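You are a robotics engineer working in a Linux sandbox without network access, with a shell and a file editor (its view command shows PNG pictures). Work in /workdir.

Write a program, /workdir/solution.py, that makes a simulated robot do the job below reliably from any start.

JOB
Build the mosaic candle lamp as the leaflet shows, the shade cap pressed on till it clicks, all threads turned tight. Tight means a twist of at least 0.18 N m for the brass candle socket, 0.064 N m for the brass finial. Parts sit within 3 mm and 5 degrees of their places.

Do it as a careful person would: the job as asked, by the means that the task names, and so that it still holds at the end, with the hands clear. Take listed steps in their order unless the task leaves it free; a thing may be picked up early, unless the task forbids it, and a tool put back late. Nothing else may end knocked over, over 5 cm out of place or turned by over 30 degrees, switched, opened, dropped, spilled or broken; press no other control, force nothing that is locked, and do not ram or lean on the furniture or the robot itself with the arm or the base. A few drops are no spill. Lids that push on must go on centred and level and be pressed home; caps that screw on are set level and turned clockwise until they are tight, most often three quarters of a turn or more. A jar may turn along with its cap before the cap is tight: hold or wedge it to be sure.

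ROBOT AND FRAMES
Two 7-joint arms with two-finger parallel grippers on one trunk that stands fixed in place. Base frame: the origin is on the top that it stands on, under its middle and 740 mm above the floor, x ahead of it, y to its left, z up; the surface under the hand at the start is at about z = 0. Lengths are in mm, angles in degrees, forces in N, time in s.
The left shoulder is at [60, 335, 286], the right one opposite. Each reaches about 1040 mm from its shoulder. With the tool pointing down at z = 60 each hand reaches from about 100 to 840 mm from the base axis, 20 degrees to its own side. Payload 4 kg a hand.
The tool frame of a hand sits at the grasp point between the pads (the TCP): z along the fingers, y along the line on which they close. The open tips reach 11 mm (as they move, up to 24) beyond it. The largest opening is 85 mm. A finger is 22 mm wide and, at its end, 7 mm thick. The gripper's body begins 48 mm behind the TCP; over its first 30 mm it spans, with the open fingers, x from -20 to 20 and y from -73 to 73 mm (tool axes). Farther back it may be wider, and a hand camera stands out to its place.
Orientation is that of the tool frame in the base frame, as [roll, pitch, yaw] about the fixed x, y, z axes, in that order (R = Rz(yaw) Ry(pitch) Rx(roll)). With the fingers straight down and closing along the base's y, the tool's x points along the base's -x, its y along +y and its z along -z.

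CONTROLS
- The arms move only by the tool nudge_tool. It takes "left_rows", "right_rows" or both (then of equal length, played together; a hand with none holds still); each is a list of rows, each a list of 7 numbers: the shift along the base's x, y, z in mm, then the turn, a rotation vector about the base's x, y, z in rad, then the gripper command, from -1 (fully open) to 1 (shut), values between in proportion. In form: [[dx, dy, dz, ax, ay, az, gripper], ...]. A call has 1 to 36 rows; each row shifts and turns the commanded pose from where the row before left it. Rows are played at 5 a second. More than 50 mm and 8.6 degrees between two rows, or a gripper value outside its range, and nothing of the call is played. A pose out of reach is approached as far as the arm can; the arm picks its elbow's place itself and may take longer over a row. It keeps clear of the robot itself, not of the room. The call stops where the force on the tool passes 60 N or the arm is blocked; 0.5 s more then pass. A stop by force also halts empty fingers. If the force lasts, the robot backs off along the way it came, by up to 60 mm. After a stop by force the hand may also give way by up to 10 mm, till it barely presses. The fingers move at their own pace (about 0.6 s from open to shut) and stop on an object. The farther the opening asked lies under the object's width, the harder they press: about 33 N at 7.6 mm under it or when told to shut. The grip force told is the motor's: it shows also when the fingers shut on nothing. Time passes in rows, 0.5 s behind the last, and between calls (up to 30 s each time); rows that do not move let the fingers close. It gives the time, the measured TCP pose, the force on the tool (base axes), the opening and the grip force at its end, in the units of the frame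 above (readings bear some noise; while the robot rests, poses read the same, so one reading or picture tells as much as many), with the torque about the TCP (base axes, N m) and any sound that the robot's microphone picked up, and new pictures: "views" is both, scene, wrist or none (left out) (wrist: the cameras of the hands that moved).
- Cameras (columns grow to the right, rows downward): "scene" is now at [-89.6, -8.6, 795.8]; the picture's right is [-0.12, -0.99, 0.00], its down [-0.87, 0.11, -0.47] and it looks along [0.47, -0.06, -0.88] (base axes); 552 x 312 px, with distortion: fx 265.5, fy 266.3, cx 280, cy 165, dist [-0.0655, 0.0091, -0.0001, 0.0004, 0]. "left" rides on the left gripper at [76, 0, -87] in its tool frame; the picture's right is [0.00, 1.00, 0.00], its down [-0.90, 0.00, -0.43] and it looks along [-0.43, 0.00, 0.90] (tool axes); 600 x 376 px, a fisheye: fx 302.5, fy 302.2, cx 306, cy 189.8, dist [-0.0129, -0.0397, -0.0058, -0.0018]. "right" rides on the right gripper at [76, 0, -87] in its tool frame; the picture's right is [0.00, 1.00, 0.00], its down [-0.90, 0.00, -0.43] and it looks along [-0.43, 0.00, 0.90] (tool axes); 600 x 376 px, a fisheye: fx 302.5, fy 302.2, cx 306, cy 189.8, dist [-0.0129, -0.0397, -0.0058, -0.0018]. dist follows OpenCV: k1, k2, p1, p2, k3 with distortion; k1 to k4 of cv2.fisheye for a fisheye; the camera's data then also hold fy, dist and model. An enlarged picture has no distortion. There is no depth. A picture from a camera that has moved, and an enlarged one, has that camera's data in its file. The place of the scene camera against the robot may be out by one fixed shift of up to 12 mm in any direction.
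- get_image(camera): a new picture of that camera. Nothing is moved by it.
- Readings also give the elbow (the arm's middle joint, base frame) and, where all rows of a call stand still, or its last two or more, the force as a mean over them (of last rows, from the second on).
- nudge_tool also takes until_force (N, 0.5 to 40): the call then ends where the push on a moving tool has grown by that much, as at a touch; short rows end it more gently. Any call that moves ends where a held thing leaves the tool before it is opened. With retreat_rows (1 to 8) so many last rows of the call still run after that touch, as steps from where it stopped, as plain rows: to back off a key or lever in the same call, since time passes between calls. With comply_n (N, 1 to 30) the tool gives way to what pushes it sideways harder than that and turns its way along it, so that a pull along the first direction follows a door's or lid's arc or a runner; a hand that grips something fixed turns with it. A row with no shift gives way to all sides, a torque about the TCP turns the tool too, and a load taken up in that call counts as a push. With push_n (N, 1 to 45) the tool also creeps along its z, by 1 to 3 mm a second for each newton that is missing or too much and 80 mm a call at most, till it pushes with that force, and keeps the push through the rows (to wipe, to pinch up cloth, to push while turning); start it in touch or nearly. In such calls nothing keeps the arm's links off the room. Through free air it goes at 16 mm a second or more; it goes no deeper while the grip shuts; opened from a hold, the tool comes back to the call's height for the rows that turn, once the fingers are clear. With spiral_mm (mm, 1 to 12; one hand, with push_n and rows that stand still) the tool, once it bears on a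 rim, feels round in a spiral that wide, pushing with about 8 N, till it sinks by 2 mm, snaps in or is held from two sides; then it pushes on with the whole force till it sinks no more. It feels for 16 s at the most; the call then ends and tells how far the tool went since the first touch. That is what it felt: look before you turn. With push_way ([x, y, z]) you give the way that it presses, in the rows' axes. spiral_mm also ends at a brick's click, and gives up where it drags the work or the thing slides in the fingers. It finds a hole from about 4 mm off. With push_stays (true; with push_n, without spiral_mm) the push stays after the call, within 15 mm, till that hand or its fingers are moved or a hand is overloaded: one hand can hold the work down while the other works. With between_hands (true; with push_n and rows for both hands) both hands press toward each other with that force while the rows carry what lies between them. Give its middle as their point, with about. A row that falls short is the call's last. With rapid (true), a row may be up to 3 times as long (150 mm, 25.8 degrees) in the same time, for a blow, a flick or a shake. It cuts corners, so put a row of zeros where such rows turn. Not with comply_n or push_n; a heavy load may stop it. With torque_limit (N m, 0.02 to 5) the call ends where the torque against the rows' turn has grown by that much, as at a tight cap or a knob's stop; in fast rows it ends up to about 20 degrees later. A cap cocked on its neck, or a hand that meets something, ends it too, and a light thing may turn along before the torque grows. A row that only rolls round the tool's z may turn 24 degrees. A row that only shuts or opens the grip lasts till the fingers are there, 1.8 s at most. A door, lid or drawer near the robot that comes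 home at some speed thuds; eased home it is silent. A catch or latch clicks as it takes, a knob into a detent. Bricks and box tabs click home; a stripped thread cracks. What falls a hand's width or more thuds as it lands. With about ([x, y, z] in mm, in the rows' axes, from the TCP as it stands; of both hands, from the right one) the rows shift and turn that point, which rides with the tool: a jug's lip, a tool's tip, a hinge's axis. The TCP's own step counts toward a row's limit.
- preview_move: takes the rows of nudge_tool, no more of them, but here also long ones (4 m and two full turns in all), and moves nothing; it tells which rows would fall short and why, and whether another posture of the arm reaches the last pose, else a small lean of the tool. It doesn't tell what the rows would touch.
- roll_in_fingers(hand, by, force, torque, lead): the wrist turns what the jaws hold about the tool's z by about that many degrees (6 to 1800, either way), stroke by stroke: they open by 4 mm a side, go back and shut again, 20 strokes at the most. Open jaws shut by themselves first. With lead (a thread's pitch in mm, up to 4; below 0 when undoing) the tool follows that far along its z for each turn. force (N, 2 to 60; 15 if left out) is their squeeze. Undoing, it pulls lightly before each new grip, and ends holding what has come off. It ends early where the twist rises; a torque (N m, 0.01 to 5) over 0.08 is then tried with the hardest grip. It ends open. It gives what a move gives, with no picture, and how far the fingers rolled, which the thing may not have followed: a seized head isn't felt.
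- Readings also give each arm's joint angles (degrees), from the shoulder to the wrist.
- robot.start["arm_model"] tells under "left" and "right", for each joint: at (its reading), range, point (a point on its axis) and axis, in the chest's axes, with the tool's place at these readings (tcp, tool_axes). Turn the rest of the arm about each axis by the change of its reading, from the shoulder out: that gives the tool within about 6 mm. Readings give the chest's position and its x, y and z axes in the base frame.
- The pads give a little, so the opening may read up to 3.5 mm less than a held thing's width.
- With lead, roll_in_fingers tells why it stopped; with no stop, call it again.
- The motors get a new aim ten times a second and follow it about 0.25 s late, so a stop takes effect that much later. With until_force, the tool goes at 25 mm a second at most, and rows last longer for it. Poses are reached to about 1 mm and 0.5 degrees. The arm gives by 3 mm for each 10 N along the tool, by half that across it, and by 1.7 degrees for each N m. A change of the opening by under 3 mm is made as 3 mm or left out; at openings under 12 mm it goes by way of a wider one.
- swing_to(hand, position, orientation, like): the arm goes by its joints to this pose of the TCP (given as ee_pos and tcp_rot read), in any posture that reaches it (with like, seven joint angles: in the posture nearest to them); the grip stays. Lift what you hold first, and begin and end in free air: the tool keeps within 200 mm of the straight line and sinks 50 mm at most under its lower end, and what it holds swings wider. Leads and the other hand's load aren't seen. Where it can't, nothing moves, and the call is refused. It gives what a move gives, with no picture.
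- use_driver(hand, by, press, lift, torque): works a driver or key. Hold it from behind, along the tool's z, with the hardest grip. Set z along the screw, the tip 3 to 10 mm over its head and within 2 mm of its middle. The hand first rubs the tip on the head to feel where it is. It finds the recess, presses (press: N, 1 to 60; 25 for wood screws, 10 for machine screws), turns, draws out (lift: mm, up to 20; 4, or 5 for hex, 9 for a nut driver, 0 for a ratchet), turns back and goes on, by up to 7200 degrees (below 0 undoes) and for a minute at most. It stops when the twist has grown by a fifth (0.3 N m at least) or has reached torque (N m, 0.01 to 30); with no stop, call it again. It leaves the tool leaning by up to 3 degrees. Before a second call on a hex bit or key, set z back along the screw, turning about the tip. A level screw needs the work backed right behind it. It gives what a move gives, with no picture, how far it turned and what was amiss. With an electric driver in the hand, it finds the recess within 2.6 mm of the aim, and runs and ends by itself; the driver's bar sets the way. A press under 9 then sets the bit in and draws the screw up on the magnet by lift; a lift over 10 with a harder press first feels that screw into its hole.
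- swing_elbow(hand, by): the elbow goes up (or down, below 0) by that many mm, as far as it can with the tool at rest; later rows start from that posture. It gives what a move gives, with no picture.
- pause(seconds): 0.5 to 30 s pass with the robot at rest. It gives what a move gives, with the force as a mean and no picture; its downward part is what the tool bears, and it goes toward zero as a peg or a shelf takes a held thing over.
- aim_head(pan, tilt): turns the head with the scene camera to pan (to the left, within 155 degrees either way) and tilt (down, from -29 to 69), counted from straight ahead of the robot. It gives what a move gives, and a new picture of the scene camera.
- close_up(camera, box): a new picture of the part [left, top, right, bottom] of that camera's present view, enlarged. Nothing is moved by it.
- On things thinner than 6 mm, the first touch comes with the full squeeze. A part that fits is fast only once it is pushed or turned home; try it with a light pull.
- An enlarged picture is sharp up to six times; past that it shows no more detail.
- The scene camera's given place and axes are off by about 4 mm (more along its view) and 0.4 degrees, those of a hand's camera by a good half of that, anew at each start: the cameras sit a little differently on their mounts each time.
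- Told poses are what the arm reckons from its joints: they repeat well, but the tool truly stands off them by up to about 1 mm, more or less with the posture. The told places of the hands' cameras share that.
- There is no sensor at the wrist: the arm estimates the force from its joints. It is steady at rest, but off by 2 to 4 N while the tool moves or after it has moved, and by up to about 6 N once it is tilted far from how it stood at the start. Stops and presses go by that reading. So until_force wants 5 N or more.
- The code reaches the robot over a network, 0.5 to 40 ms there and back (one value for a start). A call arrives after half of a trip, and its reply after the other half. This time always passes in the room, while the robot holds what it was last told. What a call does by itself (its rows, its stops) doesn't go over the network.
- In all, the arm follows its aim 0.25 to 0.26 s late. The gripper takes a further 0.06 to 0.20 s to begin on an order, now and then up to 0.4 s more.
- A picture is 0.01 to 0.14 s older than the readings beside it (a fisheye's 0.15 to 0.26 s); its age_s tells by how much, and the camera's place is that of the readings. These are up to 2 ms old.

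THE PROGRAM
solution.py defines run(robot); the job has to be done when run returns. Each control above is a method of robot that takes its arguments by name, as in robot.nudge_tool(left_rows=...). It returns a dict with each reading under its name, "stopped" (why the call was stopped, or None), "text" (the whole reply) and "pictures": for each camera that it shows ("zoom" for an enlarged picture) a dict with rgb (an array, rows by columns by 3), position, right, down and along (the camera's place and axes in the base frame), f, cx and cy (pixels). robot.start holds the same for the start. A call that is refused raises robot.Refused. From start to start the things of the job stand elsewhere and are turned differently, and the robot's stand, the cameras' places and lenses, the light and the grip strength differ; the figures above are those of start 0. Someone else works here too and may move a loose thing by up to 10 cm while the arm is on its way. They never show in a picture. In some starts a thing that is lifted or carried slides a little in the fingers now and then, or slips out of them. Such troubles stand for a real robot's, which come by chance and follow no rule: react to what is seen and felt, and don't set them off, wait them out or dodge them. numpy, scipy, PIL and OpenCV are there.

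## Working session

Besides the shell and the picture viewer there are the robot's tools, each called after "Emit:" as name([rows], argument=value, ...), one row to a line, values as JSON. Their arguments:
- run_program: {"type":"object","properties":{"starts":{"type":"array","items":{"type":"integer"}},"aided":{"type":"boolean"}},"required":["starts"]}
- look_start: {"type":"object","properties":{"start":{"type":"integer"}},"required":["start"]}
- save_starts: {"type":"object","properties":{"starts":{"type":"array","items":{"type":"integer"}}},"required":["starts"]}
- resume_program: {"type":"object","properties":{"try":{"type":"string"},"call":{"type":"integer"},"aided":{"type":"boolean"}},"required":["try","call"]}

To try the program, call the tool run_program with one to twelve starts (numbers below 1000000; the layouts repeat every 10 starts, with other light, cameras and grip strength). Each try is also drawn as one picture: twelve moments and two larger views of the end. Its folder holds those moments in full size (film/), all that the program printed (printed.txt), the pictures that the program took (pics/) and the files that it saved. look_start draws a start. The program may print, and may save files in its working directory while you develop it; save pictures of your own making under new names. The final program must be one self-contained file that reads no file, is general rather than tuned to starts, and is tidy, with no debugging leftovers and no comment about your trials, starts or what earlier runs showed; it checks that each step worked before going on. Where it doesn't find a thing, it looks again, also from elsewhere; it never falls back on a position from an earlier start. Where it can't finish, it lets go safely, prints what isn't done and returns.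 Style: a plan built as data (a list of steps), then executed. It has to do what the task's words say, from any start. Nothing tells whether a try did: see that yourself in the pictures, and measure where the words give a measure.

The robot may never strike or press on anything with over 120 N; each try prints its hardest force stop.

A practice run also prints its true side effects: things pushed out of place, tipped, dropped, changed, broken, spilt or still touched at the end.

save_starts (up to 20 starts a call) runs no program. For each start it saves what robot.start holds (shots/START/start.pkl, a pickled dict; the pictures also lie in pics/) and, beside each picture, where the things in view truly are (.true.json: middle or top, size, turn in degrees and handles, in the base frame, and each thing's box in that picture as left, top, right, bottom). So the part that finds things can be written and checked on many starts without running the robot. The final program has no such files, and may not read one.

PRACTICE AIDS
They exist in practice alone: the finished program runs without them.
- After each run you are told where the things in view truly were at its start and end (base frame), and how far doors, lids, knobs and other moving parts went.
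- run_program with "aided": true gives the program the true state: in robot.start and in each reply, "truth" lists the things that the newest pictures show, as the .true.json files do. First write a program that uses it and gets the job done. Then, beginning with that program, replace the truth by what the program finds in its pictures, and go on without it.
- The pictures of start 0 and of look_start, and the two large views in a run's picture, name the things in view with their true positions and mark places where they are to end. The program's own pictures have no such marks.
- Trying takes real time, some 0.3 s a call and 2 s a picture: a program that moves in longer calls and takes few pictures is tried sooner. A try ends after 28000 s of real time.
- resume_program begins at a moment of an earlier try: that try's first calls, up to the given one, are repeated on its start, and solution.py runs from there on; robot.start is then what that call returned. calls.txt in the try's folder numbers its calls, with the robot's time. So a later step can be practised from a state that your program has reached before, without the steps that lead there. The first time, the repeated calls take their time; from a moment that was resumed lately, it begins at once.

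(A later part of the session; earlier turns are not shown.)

Emit:
run_program(starts=[31400,52711,77122,104233,265344,381955,493566,618077,742388,999999])

```text
start 31400: the program ran to its end; ended at 886 s after 413 calls; force stops 0; side effects: none; picture: runs/040_start31400/film.png
truly, at the start (base frame, mm): brass lamp foot middle [443.0, -140.0, 68.0], turned 146.0 degrees; brass dome middle [670.0, -230.0, 12.0], turned 109.0 degrees; blue bead middle [315.0, 72.0, 9.0], turned 103.0 degrees; brass baluster middle [544.0, -317.0, 22.0], turned 120.0 degrees; red bead middle [591.0, -65.0, 9.0], turned 107.0 degrees; brass shade ring middle [252.0, -23.0, 8.0], turned 169.0 degrees; short lamp candle middle [480.0, -271.0, 19.0], turned 161.0 degrees; mosaic lamp shade middle [136.0, 51.0, 59.0], turned 145.0 degrees; brass candle socket middle [235.0, 103.0, 15.0], turned -77.0 degrees; brass shade cap middle [612.0, -389.0, 18.0], turned -74.0 degrees; brass finial middle [338.0, -93.0, 20.0], turned -16.0 degrees; leaflet middle [368.0, -370.0, 133.0], turned 132.0 degrees
truly, at the end (base frame, mm): brass lamp foot middle [443.0, -143.0, 68.0], turned 143.0 degrees; brass dome middle [442.0, -142.0, 30.0], turned 118.0 degrees; blue bead middle [443.0, -142.0, 51.0], turned 76.0 degrees; brass baluster middle [443.0, -142.0, 82.0], turned 146.0 degrees; red bead middle [443.0, -142.0, 113.0], turned 105.0 degrees; brass shade ring middle [443.0, -142.0, 129.0], turned 105.0 degrees; short lamp candle middle [443.0, -143.0, 160.0], turned 180.0 degrees; mosaic lamp shade middle [442.0, -143.0, 185.0], turned 77.0 degrees; brass candle socket middle [443.0, -143.0, 140.0], turned -111.0 degrees; brass shade cap middle [442.0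, -143.0, 251.0], turned -54.0 degrees; brass finial middle [442.0, -143.0, 280.0], turned -105.0 degrees; leaflet middle [368.0, -370.0, 133.0], turned 132.0 degrees
truly, parts that move: pide box lid flap turns from 90 (shut) to 0 (open) degrees: 0 at the start, 0 to 0 on the way, 0 at the end
While trying to slide the shade ring onto the rod: the shade ring slipped out of the fingers.
The lamp is built.

start 52711: the program ran to its end; ended at 832 s after 377 calls; force stops 0; side effects: none; picture: runs/040_start52711/film.png
truly, at the start (base frame, mm): brass lamp foot middle [477.0, -158.0, 68.0], turned 119.0 degrees; brass dome middle [703.0, -190.0, 12.0], turned 125.0 degrees; blue bead middle [358.0, -13.0, 9.0], turned 99.0 degrees; brass baluster middle [689.0, -307.0, 22.0], turned 164.0 degrees; red bead middle [617.0, -142.0, 9.0], turned 116.0 degrees; brass shade ring middle [296.0, 48.0, 8.0], turned 128.0 degrees; short lamp candle middle [589.0, -222.0, 19.0], turned 121.0 degrees; mosaic lamp shade middle [145.0, -62.0, 59.0], turned 165.0 degrees; brass candle socket middle [343.0, 202.0, 15.0], turned -21.0 degrees; brass shade cap middle [647.0, -387.0, 18.0], turned -43.0 degrees; brass finial middle [336.0, -166.0, 20.0], turned -6.0 degrees; leaflet middle [421.0, -459.0, 133.0], turned 130.0 degrees
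truly, at the end (base frame, mm): brass lamp foot middle [477.0, -159.0, 68.0], turned 114.0 degrees; brass dome middle [477.0, -158.0, 30.0], turned 135.0 degrees; blue bead middle [478.0, -158.0, 51.0], turned 60.0 degrees; brass baluster middle [477.0, -159.0, 82.0], turned 179.0 degrees; red bead middle [478.0, -159.0, 113.0], turned 115.0 degrees; brass shade ring middle [477.0, -159.0, 129.0], turned 88.0 degrees; short lamp candle middle [478.0, -159.0, 160.0], turned 132.0 degrees; mosaic lamp shade middle [478.0, -159.0, 185.0], turned 114.0 degrees; brass candle socket middle [477.0, -159.0, 140.0], turned -83.0 degrees; brass shade cap middle [478.0, -159.0, 251.0], turned -16.0 degrees; brass finial middle [478.0, -159.0, 280.0], turned -34.0 degrees; leaflet middle [421.0, -459.0, 133.0], turned 130.0 degrees
The lamp is built.

start 77122: the program ran to its end; ended at 816 s after 378 calls; force stops 0; side effects: none; picture: runs/040_start77122/film.png
truly, at the start (base frame, mm): brass lamp foot middle [338.0, -60.0, 68.0], turned 137.0 degrees; brass dome middle [480.0, -75.0, 12.0], turned 127.0 degrees; blue bead middle [223.0, 105.0, 9.0], turned 112.0 degrees; brass baluster middle [626.0, -266.0, 22.0], turned 137.0 degrees; red bead middle [561.0, -1.0, 9.0], turned 113.0 degrees; brass shade ring middle [404.0, 54.0, 8.0], turned 123.0 degrees; short lamp candle middle [393.0, -153.0, 19.0], turned 169.0 degrees; mosaic lamp shade middle [116.0, 151.0, 59.0], turned 166.0 degrees; brass candle socket middle [326.0, 237.0, 15.0], turned -76.0 degrees; brass shade cap middle [532.0, -280.0, 18.0], turned -6.0 degrees; brass finial middle [281.0, 52.0, 20.0], turned -44.0 degrees; leaflet middle [244.0, -235.0, 133.0], turned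 130.0 degrees
truly, at the end (base frame, mm): brass lamp foot middle [337.0, -60.0, 68.0], turned 136.0 degrees; brass dome middle [337.0, -59.0, 30.0], turned 131.0 degrees; blue bead middle [337.0, -59.0, 51.0], turned 166.0 degrees; brass baluster middle [337.0, -60.0, 82.0], turned 166.0 degrees; red bead middle [337.0, -60.0, 113.0], turned 124.0 degrees; brass shade ring middle [337.0, -59.0, 129.0], turned 117.0 degrees; short lamp candle middle [337.0, -59.0, 160.0], turned 156.0 degrees; mosaic lamp shade middle [338.0, -60.0, 185.0], turned 127.0 degrees; brass candle socket middle [337.0, -60.0, 140.0], turned -115.0 degrees; brass shade cap middle [338.0, -60.0, 251.0], turned 31.0 degrees; brass finial middle [338.0, -60.0, 280.0], turned -59.0 degrees
truly, parts that move: pide box lid flap turns from 90 (shut) to 0 (open) degrees: 0 at the start, 0 to 0 on the way, 0 at the end
The lamp is built.

start 104233: the program ran to its end; ended at 836 s after 398 calls; force stops 0; side effects: none; picture: runs/040_start104233/film.png
truly, at the start (base frame, mm): brass lamp foot middle [443.0, -73.0, 68.0], turned 159.0 degrees; brass dome middle [675.0, -255.0, 12.0], turned 110.0 degrees; blue bead middle [424.0, 134.0, 9.0], turned 138.0 degrees; brass baluster middle [752.0, -234.0, 22.0], turned 119.0 degrees; red bead middle [606.0, -171.0, 9.0], turned 124.0 degrees; brass shade ring middle [311.0, 5.0, 8.0], turned 111.0 degrees; short lamp candle middle [443.0, -273.0, 19.0], turned 112.0 degrees; mosaic lamp shade middle [165.0, -98.0, 59.0], turned 112.0 degrees; brass candle socket middle [270.0, 102.0, 15.0], turned -51.0 degrees; brass shade cap middle [639.0, -329.0, 18.0], turned -51.0 degrees; brass finial middle [352.0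, -176.0, 20.0], turned -26.0 degrees; leaflet middle [395.0, -476.0, 133.0], turned 145.0 degrees
truly, at the end (base frame, mm): brass lamp foot middle [442.0, -74.0, 68.0], turned 157.0 degrees; brass dome middle [442.0, -73.0, 30.0], turned 122.0 degrees; blue bead middle [442.0, -73.0, 51.0], turned 118.0 degrees; brass baluster middle [442.0, -73.0, 82.0], turned 155.0 degrees; red bead middle [442.0, -73.0, 113.0], turned 140.0 degrees; brass shade ring middle [442.0, -73.0, 129.0], turned 86.0 degrees; short lamp candle middle [442.0, -73.0, 160.0], turned 137.0 degrees; mosaic lamp shade middle [442.0, -73.0, 185.0], turned 75.0 degrees; brass candle socket middle [442.0, -74.0, 140.0], turned -104.0 degrees; brass shade cap middle [442.0, -73.0, 251.0], turned -23.0 degrees; brass finial middle [442.0, -73.0, 280.0], turned 96.0 degrees
While trying to slide the dome onto the rod: the dome slipped out of the fingers.
The lamp is built.

start 265344: the program ran to its end; ended at 850 s after 394 calls; force stops 0; side effects: none; picture: runs/040_start265344/film.png
truly, at the start (base frame, mm): brass lamp foot middle [478.0, -119.0, 68.0], turned 144.0 degrees; brass dome middle [606.0, -202.0, 12.0], turned 133.0 degrees; blue bead middle [433.0, 8.0, 9.0], turned 99.0 degrees; brass baluster middle [707.0, -281.0, 22.0], turned 128.0 degrees; red bead middle [668.0, -143.0, 9.0], turned 166.0 degrees; brass shade ring middle [364.0, -34.0, 8.0], turned 161.0 degrees; short lamp candle middle [542.0, -330.0, 19.0], turned 145.0 degrees; mosaic lamp shade middle [203.0, 109.0, 59.0], turned 128.0 degrees; brass candle socket middle [367.0, 168.0, 15.0], turned -63.0 degrees; brass shade cap middle [660.0, -323.0, 18.0], turned -41.0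 degrees; brass finial middle [327.0, -137.0, 20.0], turned -48.0 degrees; leaflet middle [409.0, -423.0, 133.0], turned 132.0 degrees
truly, at the end (base frame, mm): brass lamp foot middle [478.0, -119.0, 68.0], turned 143.0 degrees; brass dome middle [479.0, -119.0, 30.0], turned 155.0 degrees; blue bead middle [479.0, -119.0, 51.0], turned 71.0 degrees; brass baluster middle [478.0, -119.0, 82.0], turned 140.0 degrees; red bead middle [478.0, -119.0, 113.0], turned 175.0 degrees; brass shade ring middle [478.0, -119.0, 129.0], turned 143.0 degrees; short lamp candle middle [479.0, -119.0, 160.0], turned 172.0 degrees; mosaic lamp shade middle [478.0, -119.0, 185.0], turned 74.0 degrees; brass candle socket middle [478.0, -119.0, 140.0], turned -111.0 degrees; brass shade cap middle [478.0, -119.0, 251.0], turned -24.0 degrees; brass finial middle [478.0, -119.0, 280.0], turned -75.0 degrees; leaflet middle [409.0, -423.0, 133.0], turned 132.0 degrees
truly, parts that move: pide box lid flap turns from 90 (shut) to 0 (open) degrees: 0 at the start, 0 to 0 on the way, 0 at the end
The lamp is built.

start 381955: the program ran to its end; ended at 849 s after 388 calls; force stops 0; side effects: none; picture: runs/040_start381955/film.png
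truly, at the start (base frame, mm): brass lamp foot middle [389.0, -84.0, 68.0], turned 165.0 degrees; brass dome middle [580.0, -160.0, 12.0], turned 161.0 degrees; blue bead middle [272.0, 152.0, 9.0], turned 116.0 degrees; brass baluster middle [599.0, -237.0, 22.0], turned 128.0 degrees; red bead middle [566.0, -52.0, 9.0], turned 132.0 degrees; brass shade ring middle [305.0, 28.0, 8.0], turned 157.0 degrees; short lamp candle middle [456.0, -175.0, 19.0], turned 140.0 degrees; mosaic lamp shade middle [103.0, 178.0, 59.0], turned 107.0 degrees; brass candle socket middle [360.0, 216.0, 15.0], turned -32.0 degrees; brass shade cap middle [545.0, -285.0, 18.0], turned -67.0 degrees; brass finial middle [196.0, -45.0, 20.0], turned -75.0 degrees; leaflet middle [381.0, -406.0, 133.0], turned 124.0 degrees
truly, at the end (base frame, mm): brass lamp foot middle [388.0, -83.0, 68.0], turned 163.0 degrees; brass dome middle [388.0, -83.0, 30.0], turned 153.0 degrees; blue bead middle [388.0, -83.0, 51.0], turned 81.0 degrees; brass baluster middle [388.0, -83.0, 82.0], turned 158.0 degrees; red bead middle [388.0, -83.0, 113.0], turned 122.0 degrees; brass shade ring middle [388.0, -82.0, 129.0], turned 135.0 degrees; short lamp candle middle [388.0, -83.0, 160.0], turned -174.0 degrees; mosaic lamp shade middle [387.0, -83.0, 185.0], turned 40.0 degrees; brass candle socket middle [388.0, -83.0, 140.0], turned -72.0 degrees; brass shade cap middle [387.0, -83.0, 251.0], turned -93.0 degrees; brass finial middle [387.0, -83.0, 280.0], turned -160.0 degrees; leaflet middle [381.0, -406.0, 133.0], turned 124.0 degrees
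truly, parts that move: pide box lid flap turns from 90 (shut) to 0 (open) degrees: 0 at the start, 0 to 0 on the way, 0 at the end
The lamp is built.

start 493566: the program ran to its end; ended at 898 s after 413 calls; force stops 0; side effects: none; picture: runs/040_start493566/film.png
truly, at the start (base frame, mm): brass lamp foot middle [435.0, -113.0, 68.0], turned 122.0 degrees; brass dome middle [577.0, -165.0, 12.0], turned 131.0 degrees; blue bead middle [485.0, 11.0, 9.0], turned 157.0 degrees; brass baluster middle [710.0, -290.0, 22.0], turned 109.0 degrees; red bead middle [638.0, -238.0, 9.0], turned 158.0 degrees; brass shade ring middle [366.0, 39.0, 8.0], turned 131.0 degrees; short lamp candle middle [495.0, -213.0, 19.0], turned 162.0 degrees; mosaic lamp shade middle [197.0, 91.0, 59.0], turned 128.0 degrees; brass candle socket middle [298.0, 142.0, 15.0], turned -57.0 degrees; brass shade cap middle [514.0, -312.0, 18.0], turned -64.0 degrees; brass finial middle [289.0, -75.0, 20.0], turned -57.0 degrees; leaflet middle [375.0, -425.0, 133.0], turned 127.0 degrees
truly, at the end (base frame, mm): brass lamp foot middle [435.0, -113.0, 68.0], turned 121.0 degrees; brass dome middle [435.0, -113.0, 30.0], turned 150.0 degrees; blue bead middle [435.0, -113.0, 51.0], turned 161.0 degrees; brass baluster middle [436.0, -113.0, 82.0], turned 135.0 degrees; red bead middle [435.0, -113.0, 113.0], turned 179.0 degrees; brass shade ring middle [435.0, -113.0, 129.0], turned 110.0 degrees; short lamp candle middle [435.0, -114.0, 160.0], turned -153.0 degrees; mosaic lamp shade middle [436.0, -113.0, 185.0], turned -29.0 degrees; brass candle socket middle [435.0, -113.0, 140.0], turned -88.0 degrees; brass shade cap middle [436.0, -113.0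, 251.0], turned -151.0 degrees; brass finial middle [436.0, -113.0, 280.0], turned 170.0 degrees; leaflet middle [375.0, -425.0, 133.0], turned 127.0 degrees
truly, parts that move: pide box lid flap turns from 90 (shut) to 0 (open) degrees: 0 at the start, 0 to 0 on the way, 0 at the end
The lamp is built.

start 618077: the program ran to its end; ended at 817 s after 377 calls; force stops 0; side effects: none; picture: runs/040_start618077/film.png
truly, at the start (base frame, mm): brass lamp foot middle [433.0, -154.0, 68.0], turned 163.0 degrees; brass dome middle [684.0, -155.0, 12.0], turned 159.0 degrees; blue bead middle [355.0, -26.0, 9.0], turned 123.0 degrees; brass baluster middle [686.0, -263.0, 22.0], turned 162.0 degrees; red bead middle [584.0, -90.0, 9.0], turned 111.0 degrees; brass shade ring middle [311.0, 22.0, 8.0], turned 137.0 degrees; short lamp candle middle [572.0, -265.0, 19.0], turned 124.0 degrees; mosaic lamp shade middle [196.0, -50.0, 59.0], turned 104.0 degrees; brass candle socket middle [385.0, 193.0, 15.0], turned -42.0 degrees; brass shade cap middle [726.0, -330.0, 18.0], turned -79.0 degrees; brass finial middle [301.0, -246.0, 20.0], turned -57.0 degrees; leaflet middle [422.0, -479.0, 133.0], turned 130.0 degrees
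truly, at the end (base frame, mm): brass lamp foot middle [432.0, -155.0, 68.0], turned 160.0 degrees; brass dome middle [432.0, -155.0, 30.0], turned 167.0 degrees; blue bead middle [432.0, -155.0, 51.0], turned 45.0 degrees; brass baluster middle [433.0, -154.0, 82.0], turned -133.0 degrees; red bead middle [433.0, -154.0, 113.0], turned 110.0 degrees; brass shade ring middle [433.0, -154.0, 129.0], turned 104.0 degrees; short lamp candle middle [433.0, -154.0, 160.0], turned 142.0 degrees; mosaic lamp shade middle [432.0, -154.0, 185.0], turned 54.0 degrees; brass candle socket middle [432.0, -155.0, 140.0], turned -92.0 degrees; brass shade cap middle [432.0, -154.0, 251.0], turned -65.0 degrees; brass finial middle [432.0, -154.0, 280.0], turned 9.0 degrees
The lamp is built.

start 742388: the program ran to its end; ended at 866 s after 405 calls; force stops 0; side effects: none; picture: runs/040_start742388/film.png
truly, at the start (base frame, mm): brass lamp foot middle [464.0, -200.0, 68.0], turned 133.0 degrees; brass dome middle [661.0, -353.0, 12.0], turned 134.0 degrees; blue bead middle [486.0, -29.0, 9.0], turned 102.0 degrees; brass baluster middle [496.0, -361.0, 22.0], turned 124.0 degrees; red bead middle [652.0, -247.0, 9.0], turned 135.0 degrees; brass shade ring middle [377.0, -60.0, 8.0], turned 162.0 degrees; short lamp candle middle [580.0, -383.0, 19.0], turned 103.0 degrees; mosaic lamp shade middle [151.0, -74.0, 59.0], turned 138.0 degrees; brass candle socket middle [249.0, 16.0, 15.0], turned -9.0 degrees; brass shade cap middle [705.0, -433.0, 18.0], turned -24.0 degrees; brass finial middle [314.0, -160.0, 20.0], turned -9.0 degrees; leaflet middle [359.0, -492.0, 133.0], turned 140.0 degrees
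truly, at the end (base frame, mm): brass lamp foot middle [464.0, -201.0, 68.0], turned 132.0 degrees; brass dome middle [464.0, -201.0, 30.0], turned 168.0 degrees; blue bead middle [464.0, -200.0, 51.0], turned 83.0 degrees; brass baluster middle [464.0, -201.0, 82.0], turned 141.0 degrees; brass shade ring middle [464.0, -200.0, 129.0], turned 139.0 degrees; short lamp candle middle [464.0, -201.0, 160.0], turned 127.0 degrees; mosaic lamp shade middle [463.0, -200.0, 185.0], turned 68.0 degrees; brass candle socket middle [464.0, -201.0, 140.0], turned -68.0 degrees; brass shade cap middle [463.0, -200.0, 251.0], turned -16.0 degrees; brass finial middle [463.0, -200.0, 280.0], turned -41.0 degrees
The lamp is built.

start 999999: the program ran to its end; ended at 1074 s after 532 calls; force stops 0; side effects: none; picture: runs/040_start999999/film.png
truly, at the start (base frame, mm): brass lamp foot middle [415.0, -147.0, 68.0], turned 175.0 degrees; brass dome middle [661.0, -209.0, 12.0], turned 151.0 degrees; blue bead middle [497.0, 55.0, 9.0], turned 102.0 degrees; brass baluster middle [710.0, -287.0, 22.0], turned 153.0 degrees; red bead middle [612.0, -130.0, 9.0], turned 142.0 degrees; brass shade ring middle [304.0, 36.0, 8.0], turned 129.0 degrees; short lamp candle middle [530.0, -231.0, 19.0], turned 119.0 degrees; mosaic lamp shade middle [189.0, 74.0, 59.0], turned 128.0 degrees; brass candle socket middle [272.0, 166.0, 15.0], turned -13.0 degrees; brass shade cap middle [619.0, -316.0, 18.0], turned -53.0 degrees; brass finial middle [314.0, -227.0, 20.0], turned -66.0 degrees; leaflet middle [419.0, -483.0, 133.0], turned 126.0 degrees
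truly, at the end (base frame, mm): brass lamp foot middle [415.0, -148.0, 68.0], turned 174.0 degrees; brass dome middle [414.0, -148.0, 30.0], turned 81.0 degrees; blue bead middle [415.0, -148.0, 51.0], turned 81.0 degrees; brass baluster middle [415.0, -147.0, 82.0], turned 150.0 degrees; red bead middle [415.0, -148.0, 113.0], turned 150.0 degrees; brass shade ring middle [416.0, -148.0, 129.0], turned 163.0 degrees; short lamp candle middle [415.0, -148.0, 160.0], turned 134.0 degrees; mosaic lamp shade middle [415.0, -148.0, 185.0], turned 80.0 degrees; brass candle socket middle [415.0, -148.0, 140.0], turned -77.0 degrees; brass shade cap middle [415.0, -148.0, 251.0], turned -34.0 degrees; brass finial middle [415.0, -148.0, 280.0], turned 19.0 degrees
truly, parts that move: pide box lid flap turns from 90 (shut) to 0 (open) degrees: 0 at the start, 0 to 0 on the way, 0 at the end
While trying to slide the dome onto the rod: the dome slipped out of the fingers.
While trying to slide the dome onto the rod: the dome slipped out of the fingers.
While trying to slide the baluster onto the rod: the baluster slipped out of the fingers.
While trying to start the finial on the cap: the finial slipped out of the fingers.
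The lamp is built.
```

View /workdir/runs/040_start999999/film.png

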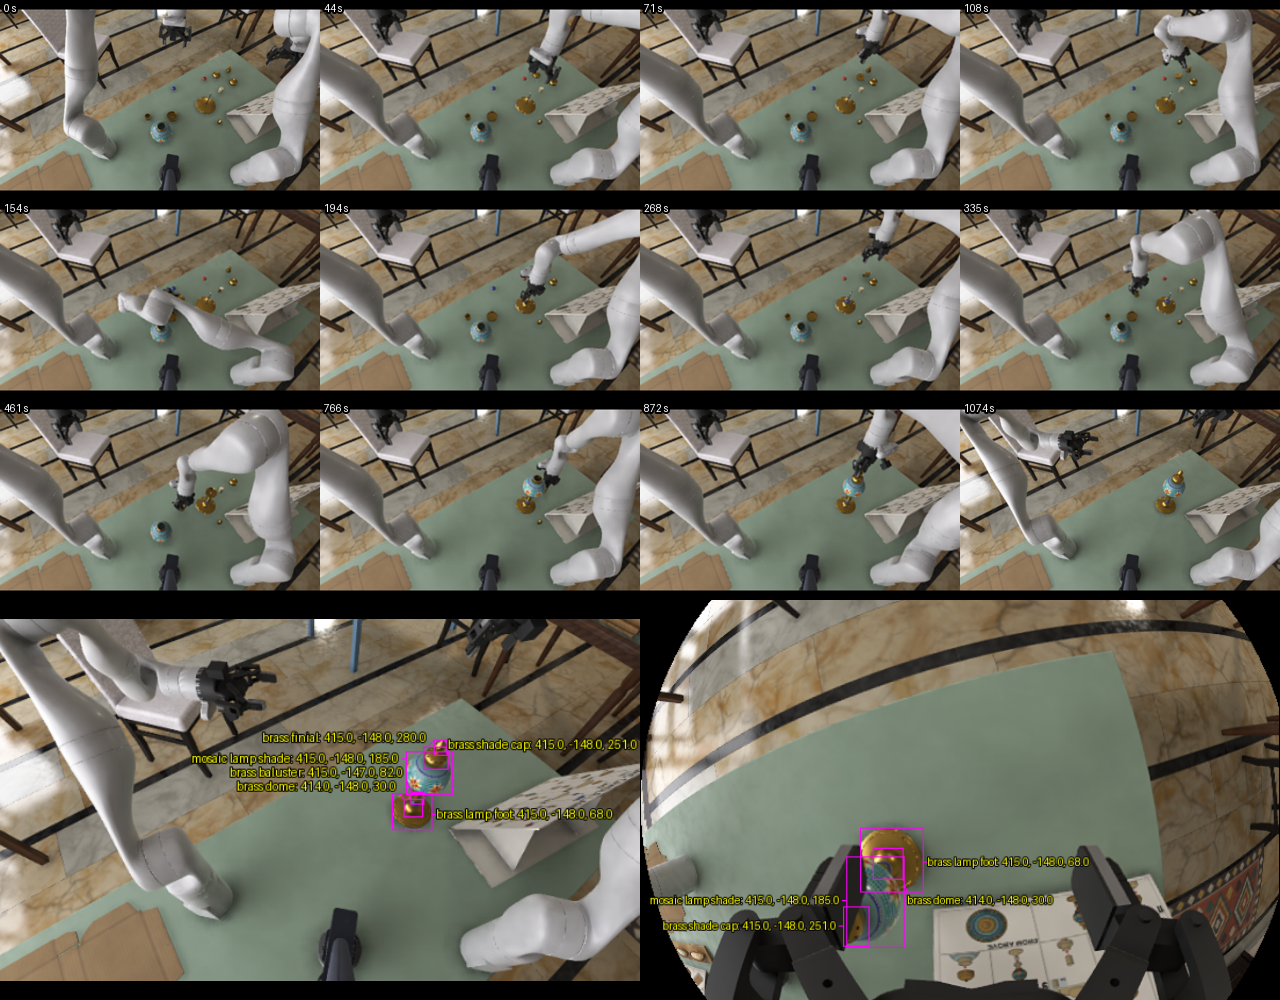

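```bash
cd /workdir && cmp solution.py final_038.py && cmp solution.py runs/040_start999999/solution.py && echo identical; grep -nE "open\(|pickle|truth|imread|imwrite|np\.load|np\.save|import os|import sys" solution.py; grep -n "print(" solution.py; tail -14 solution.py; cat runs/038_*/printed.txt runs/040_*/printed.txt | sort | uniq -c; for f in runs/038_*/printed.txt runs/040_*/printed.txt; do grep -c slipped $f; done | grep -vc '^0'
```

```text
identical
1536:                    print(f"The {part.name} is turned home, but {torque} N m could not be felt on it.")
1592:                print(f"While trying to {step.words}: {trouble}.")
1637:    print("Not done: " + "; ".join(each.words for each in left) if left else "The lamp is built.")
    step("check the lamp", Builder.check_lamp),
    step("take the hands clear", Builder.stand_clear),
]


def run(robot):
    builder, left = Builder(robot), list(PLAN)
    while left and builder.carry_out(left[0]):
        left.pop(0)
    if left:
        builder.carry_out(step("let go", Builder.empty_hands))
        if builder.carry_out(left[-1]):
            left.pop()
    print("Not done: " + "; ".join(each.words for each in left) if left else "The lamp is built.")
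     20 The lamp is built.
      2 While trying to set the cap on the shade: the shade cap slipped out of the fingers.
      5 While trying to slide the baluster onto the rod: the baluster slipped out of the fingers.
      3 While trying to slide the dome onto the rod: the dome slipped out of the fingers.
      1 While trying to slide the red bead onto the rod: the red bead is not where it was.
      1 While trying to slide the shade ring onto the rod: the shade ring slipped out of the fingers.
      1 While trying to start the finial on the cap: the finial slipped out of the fingers.
5
```

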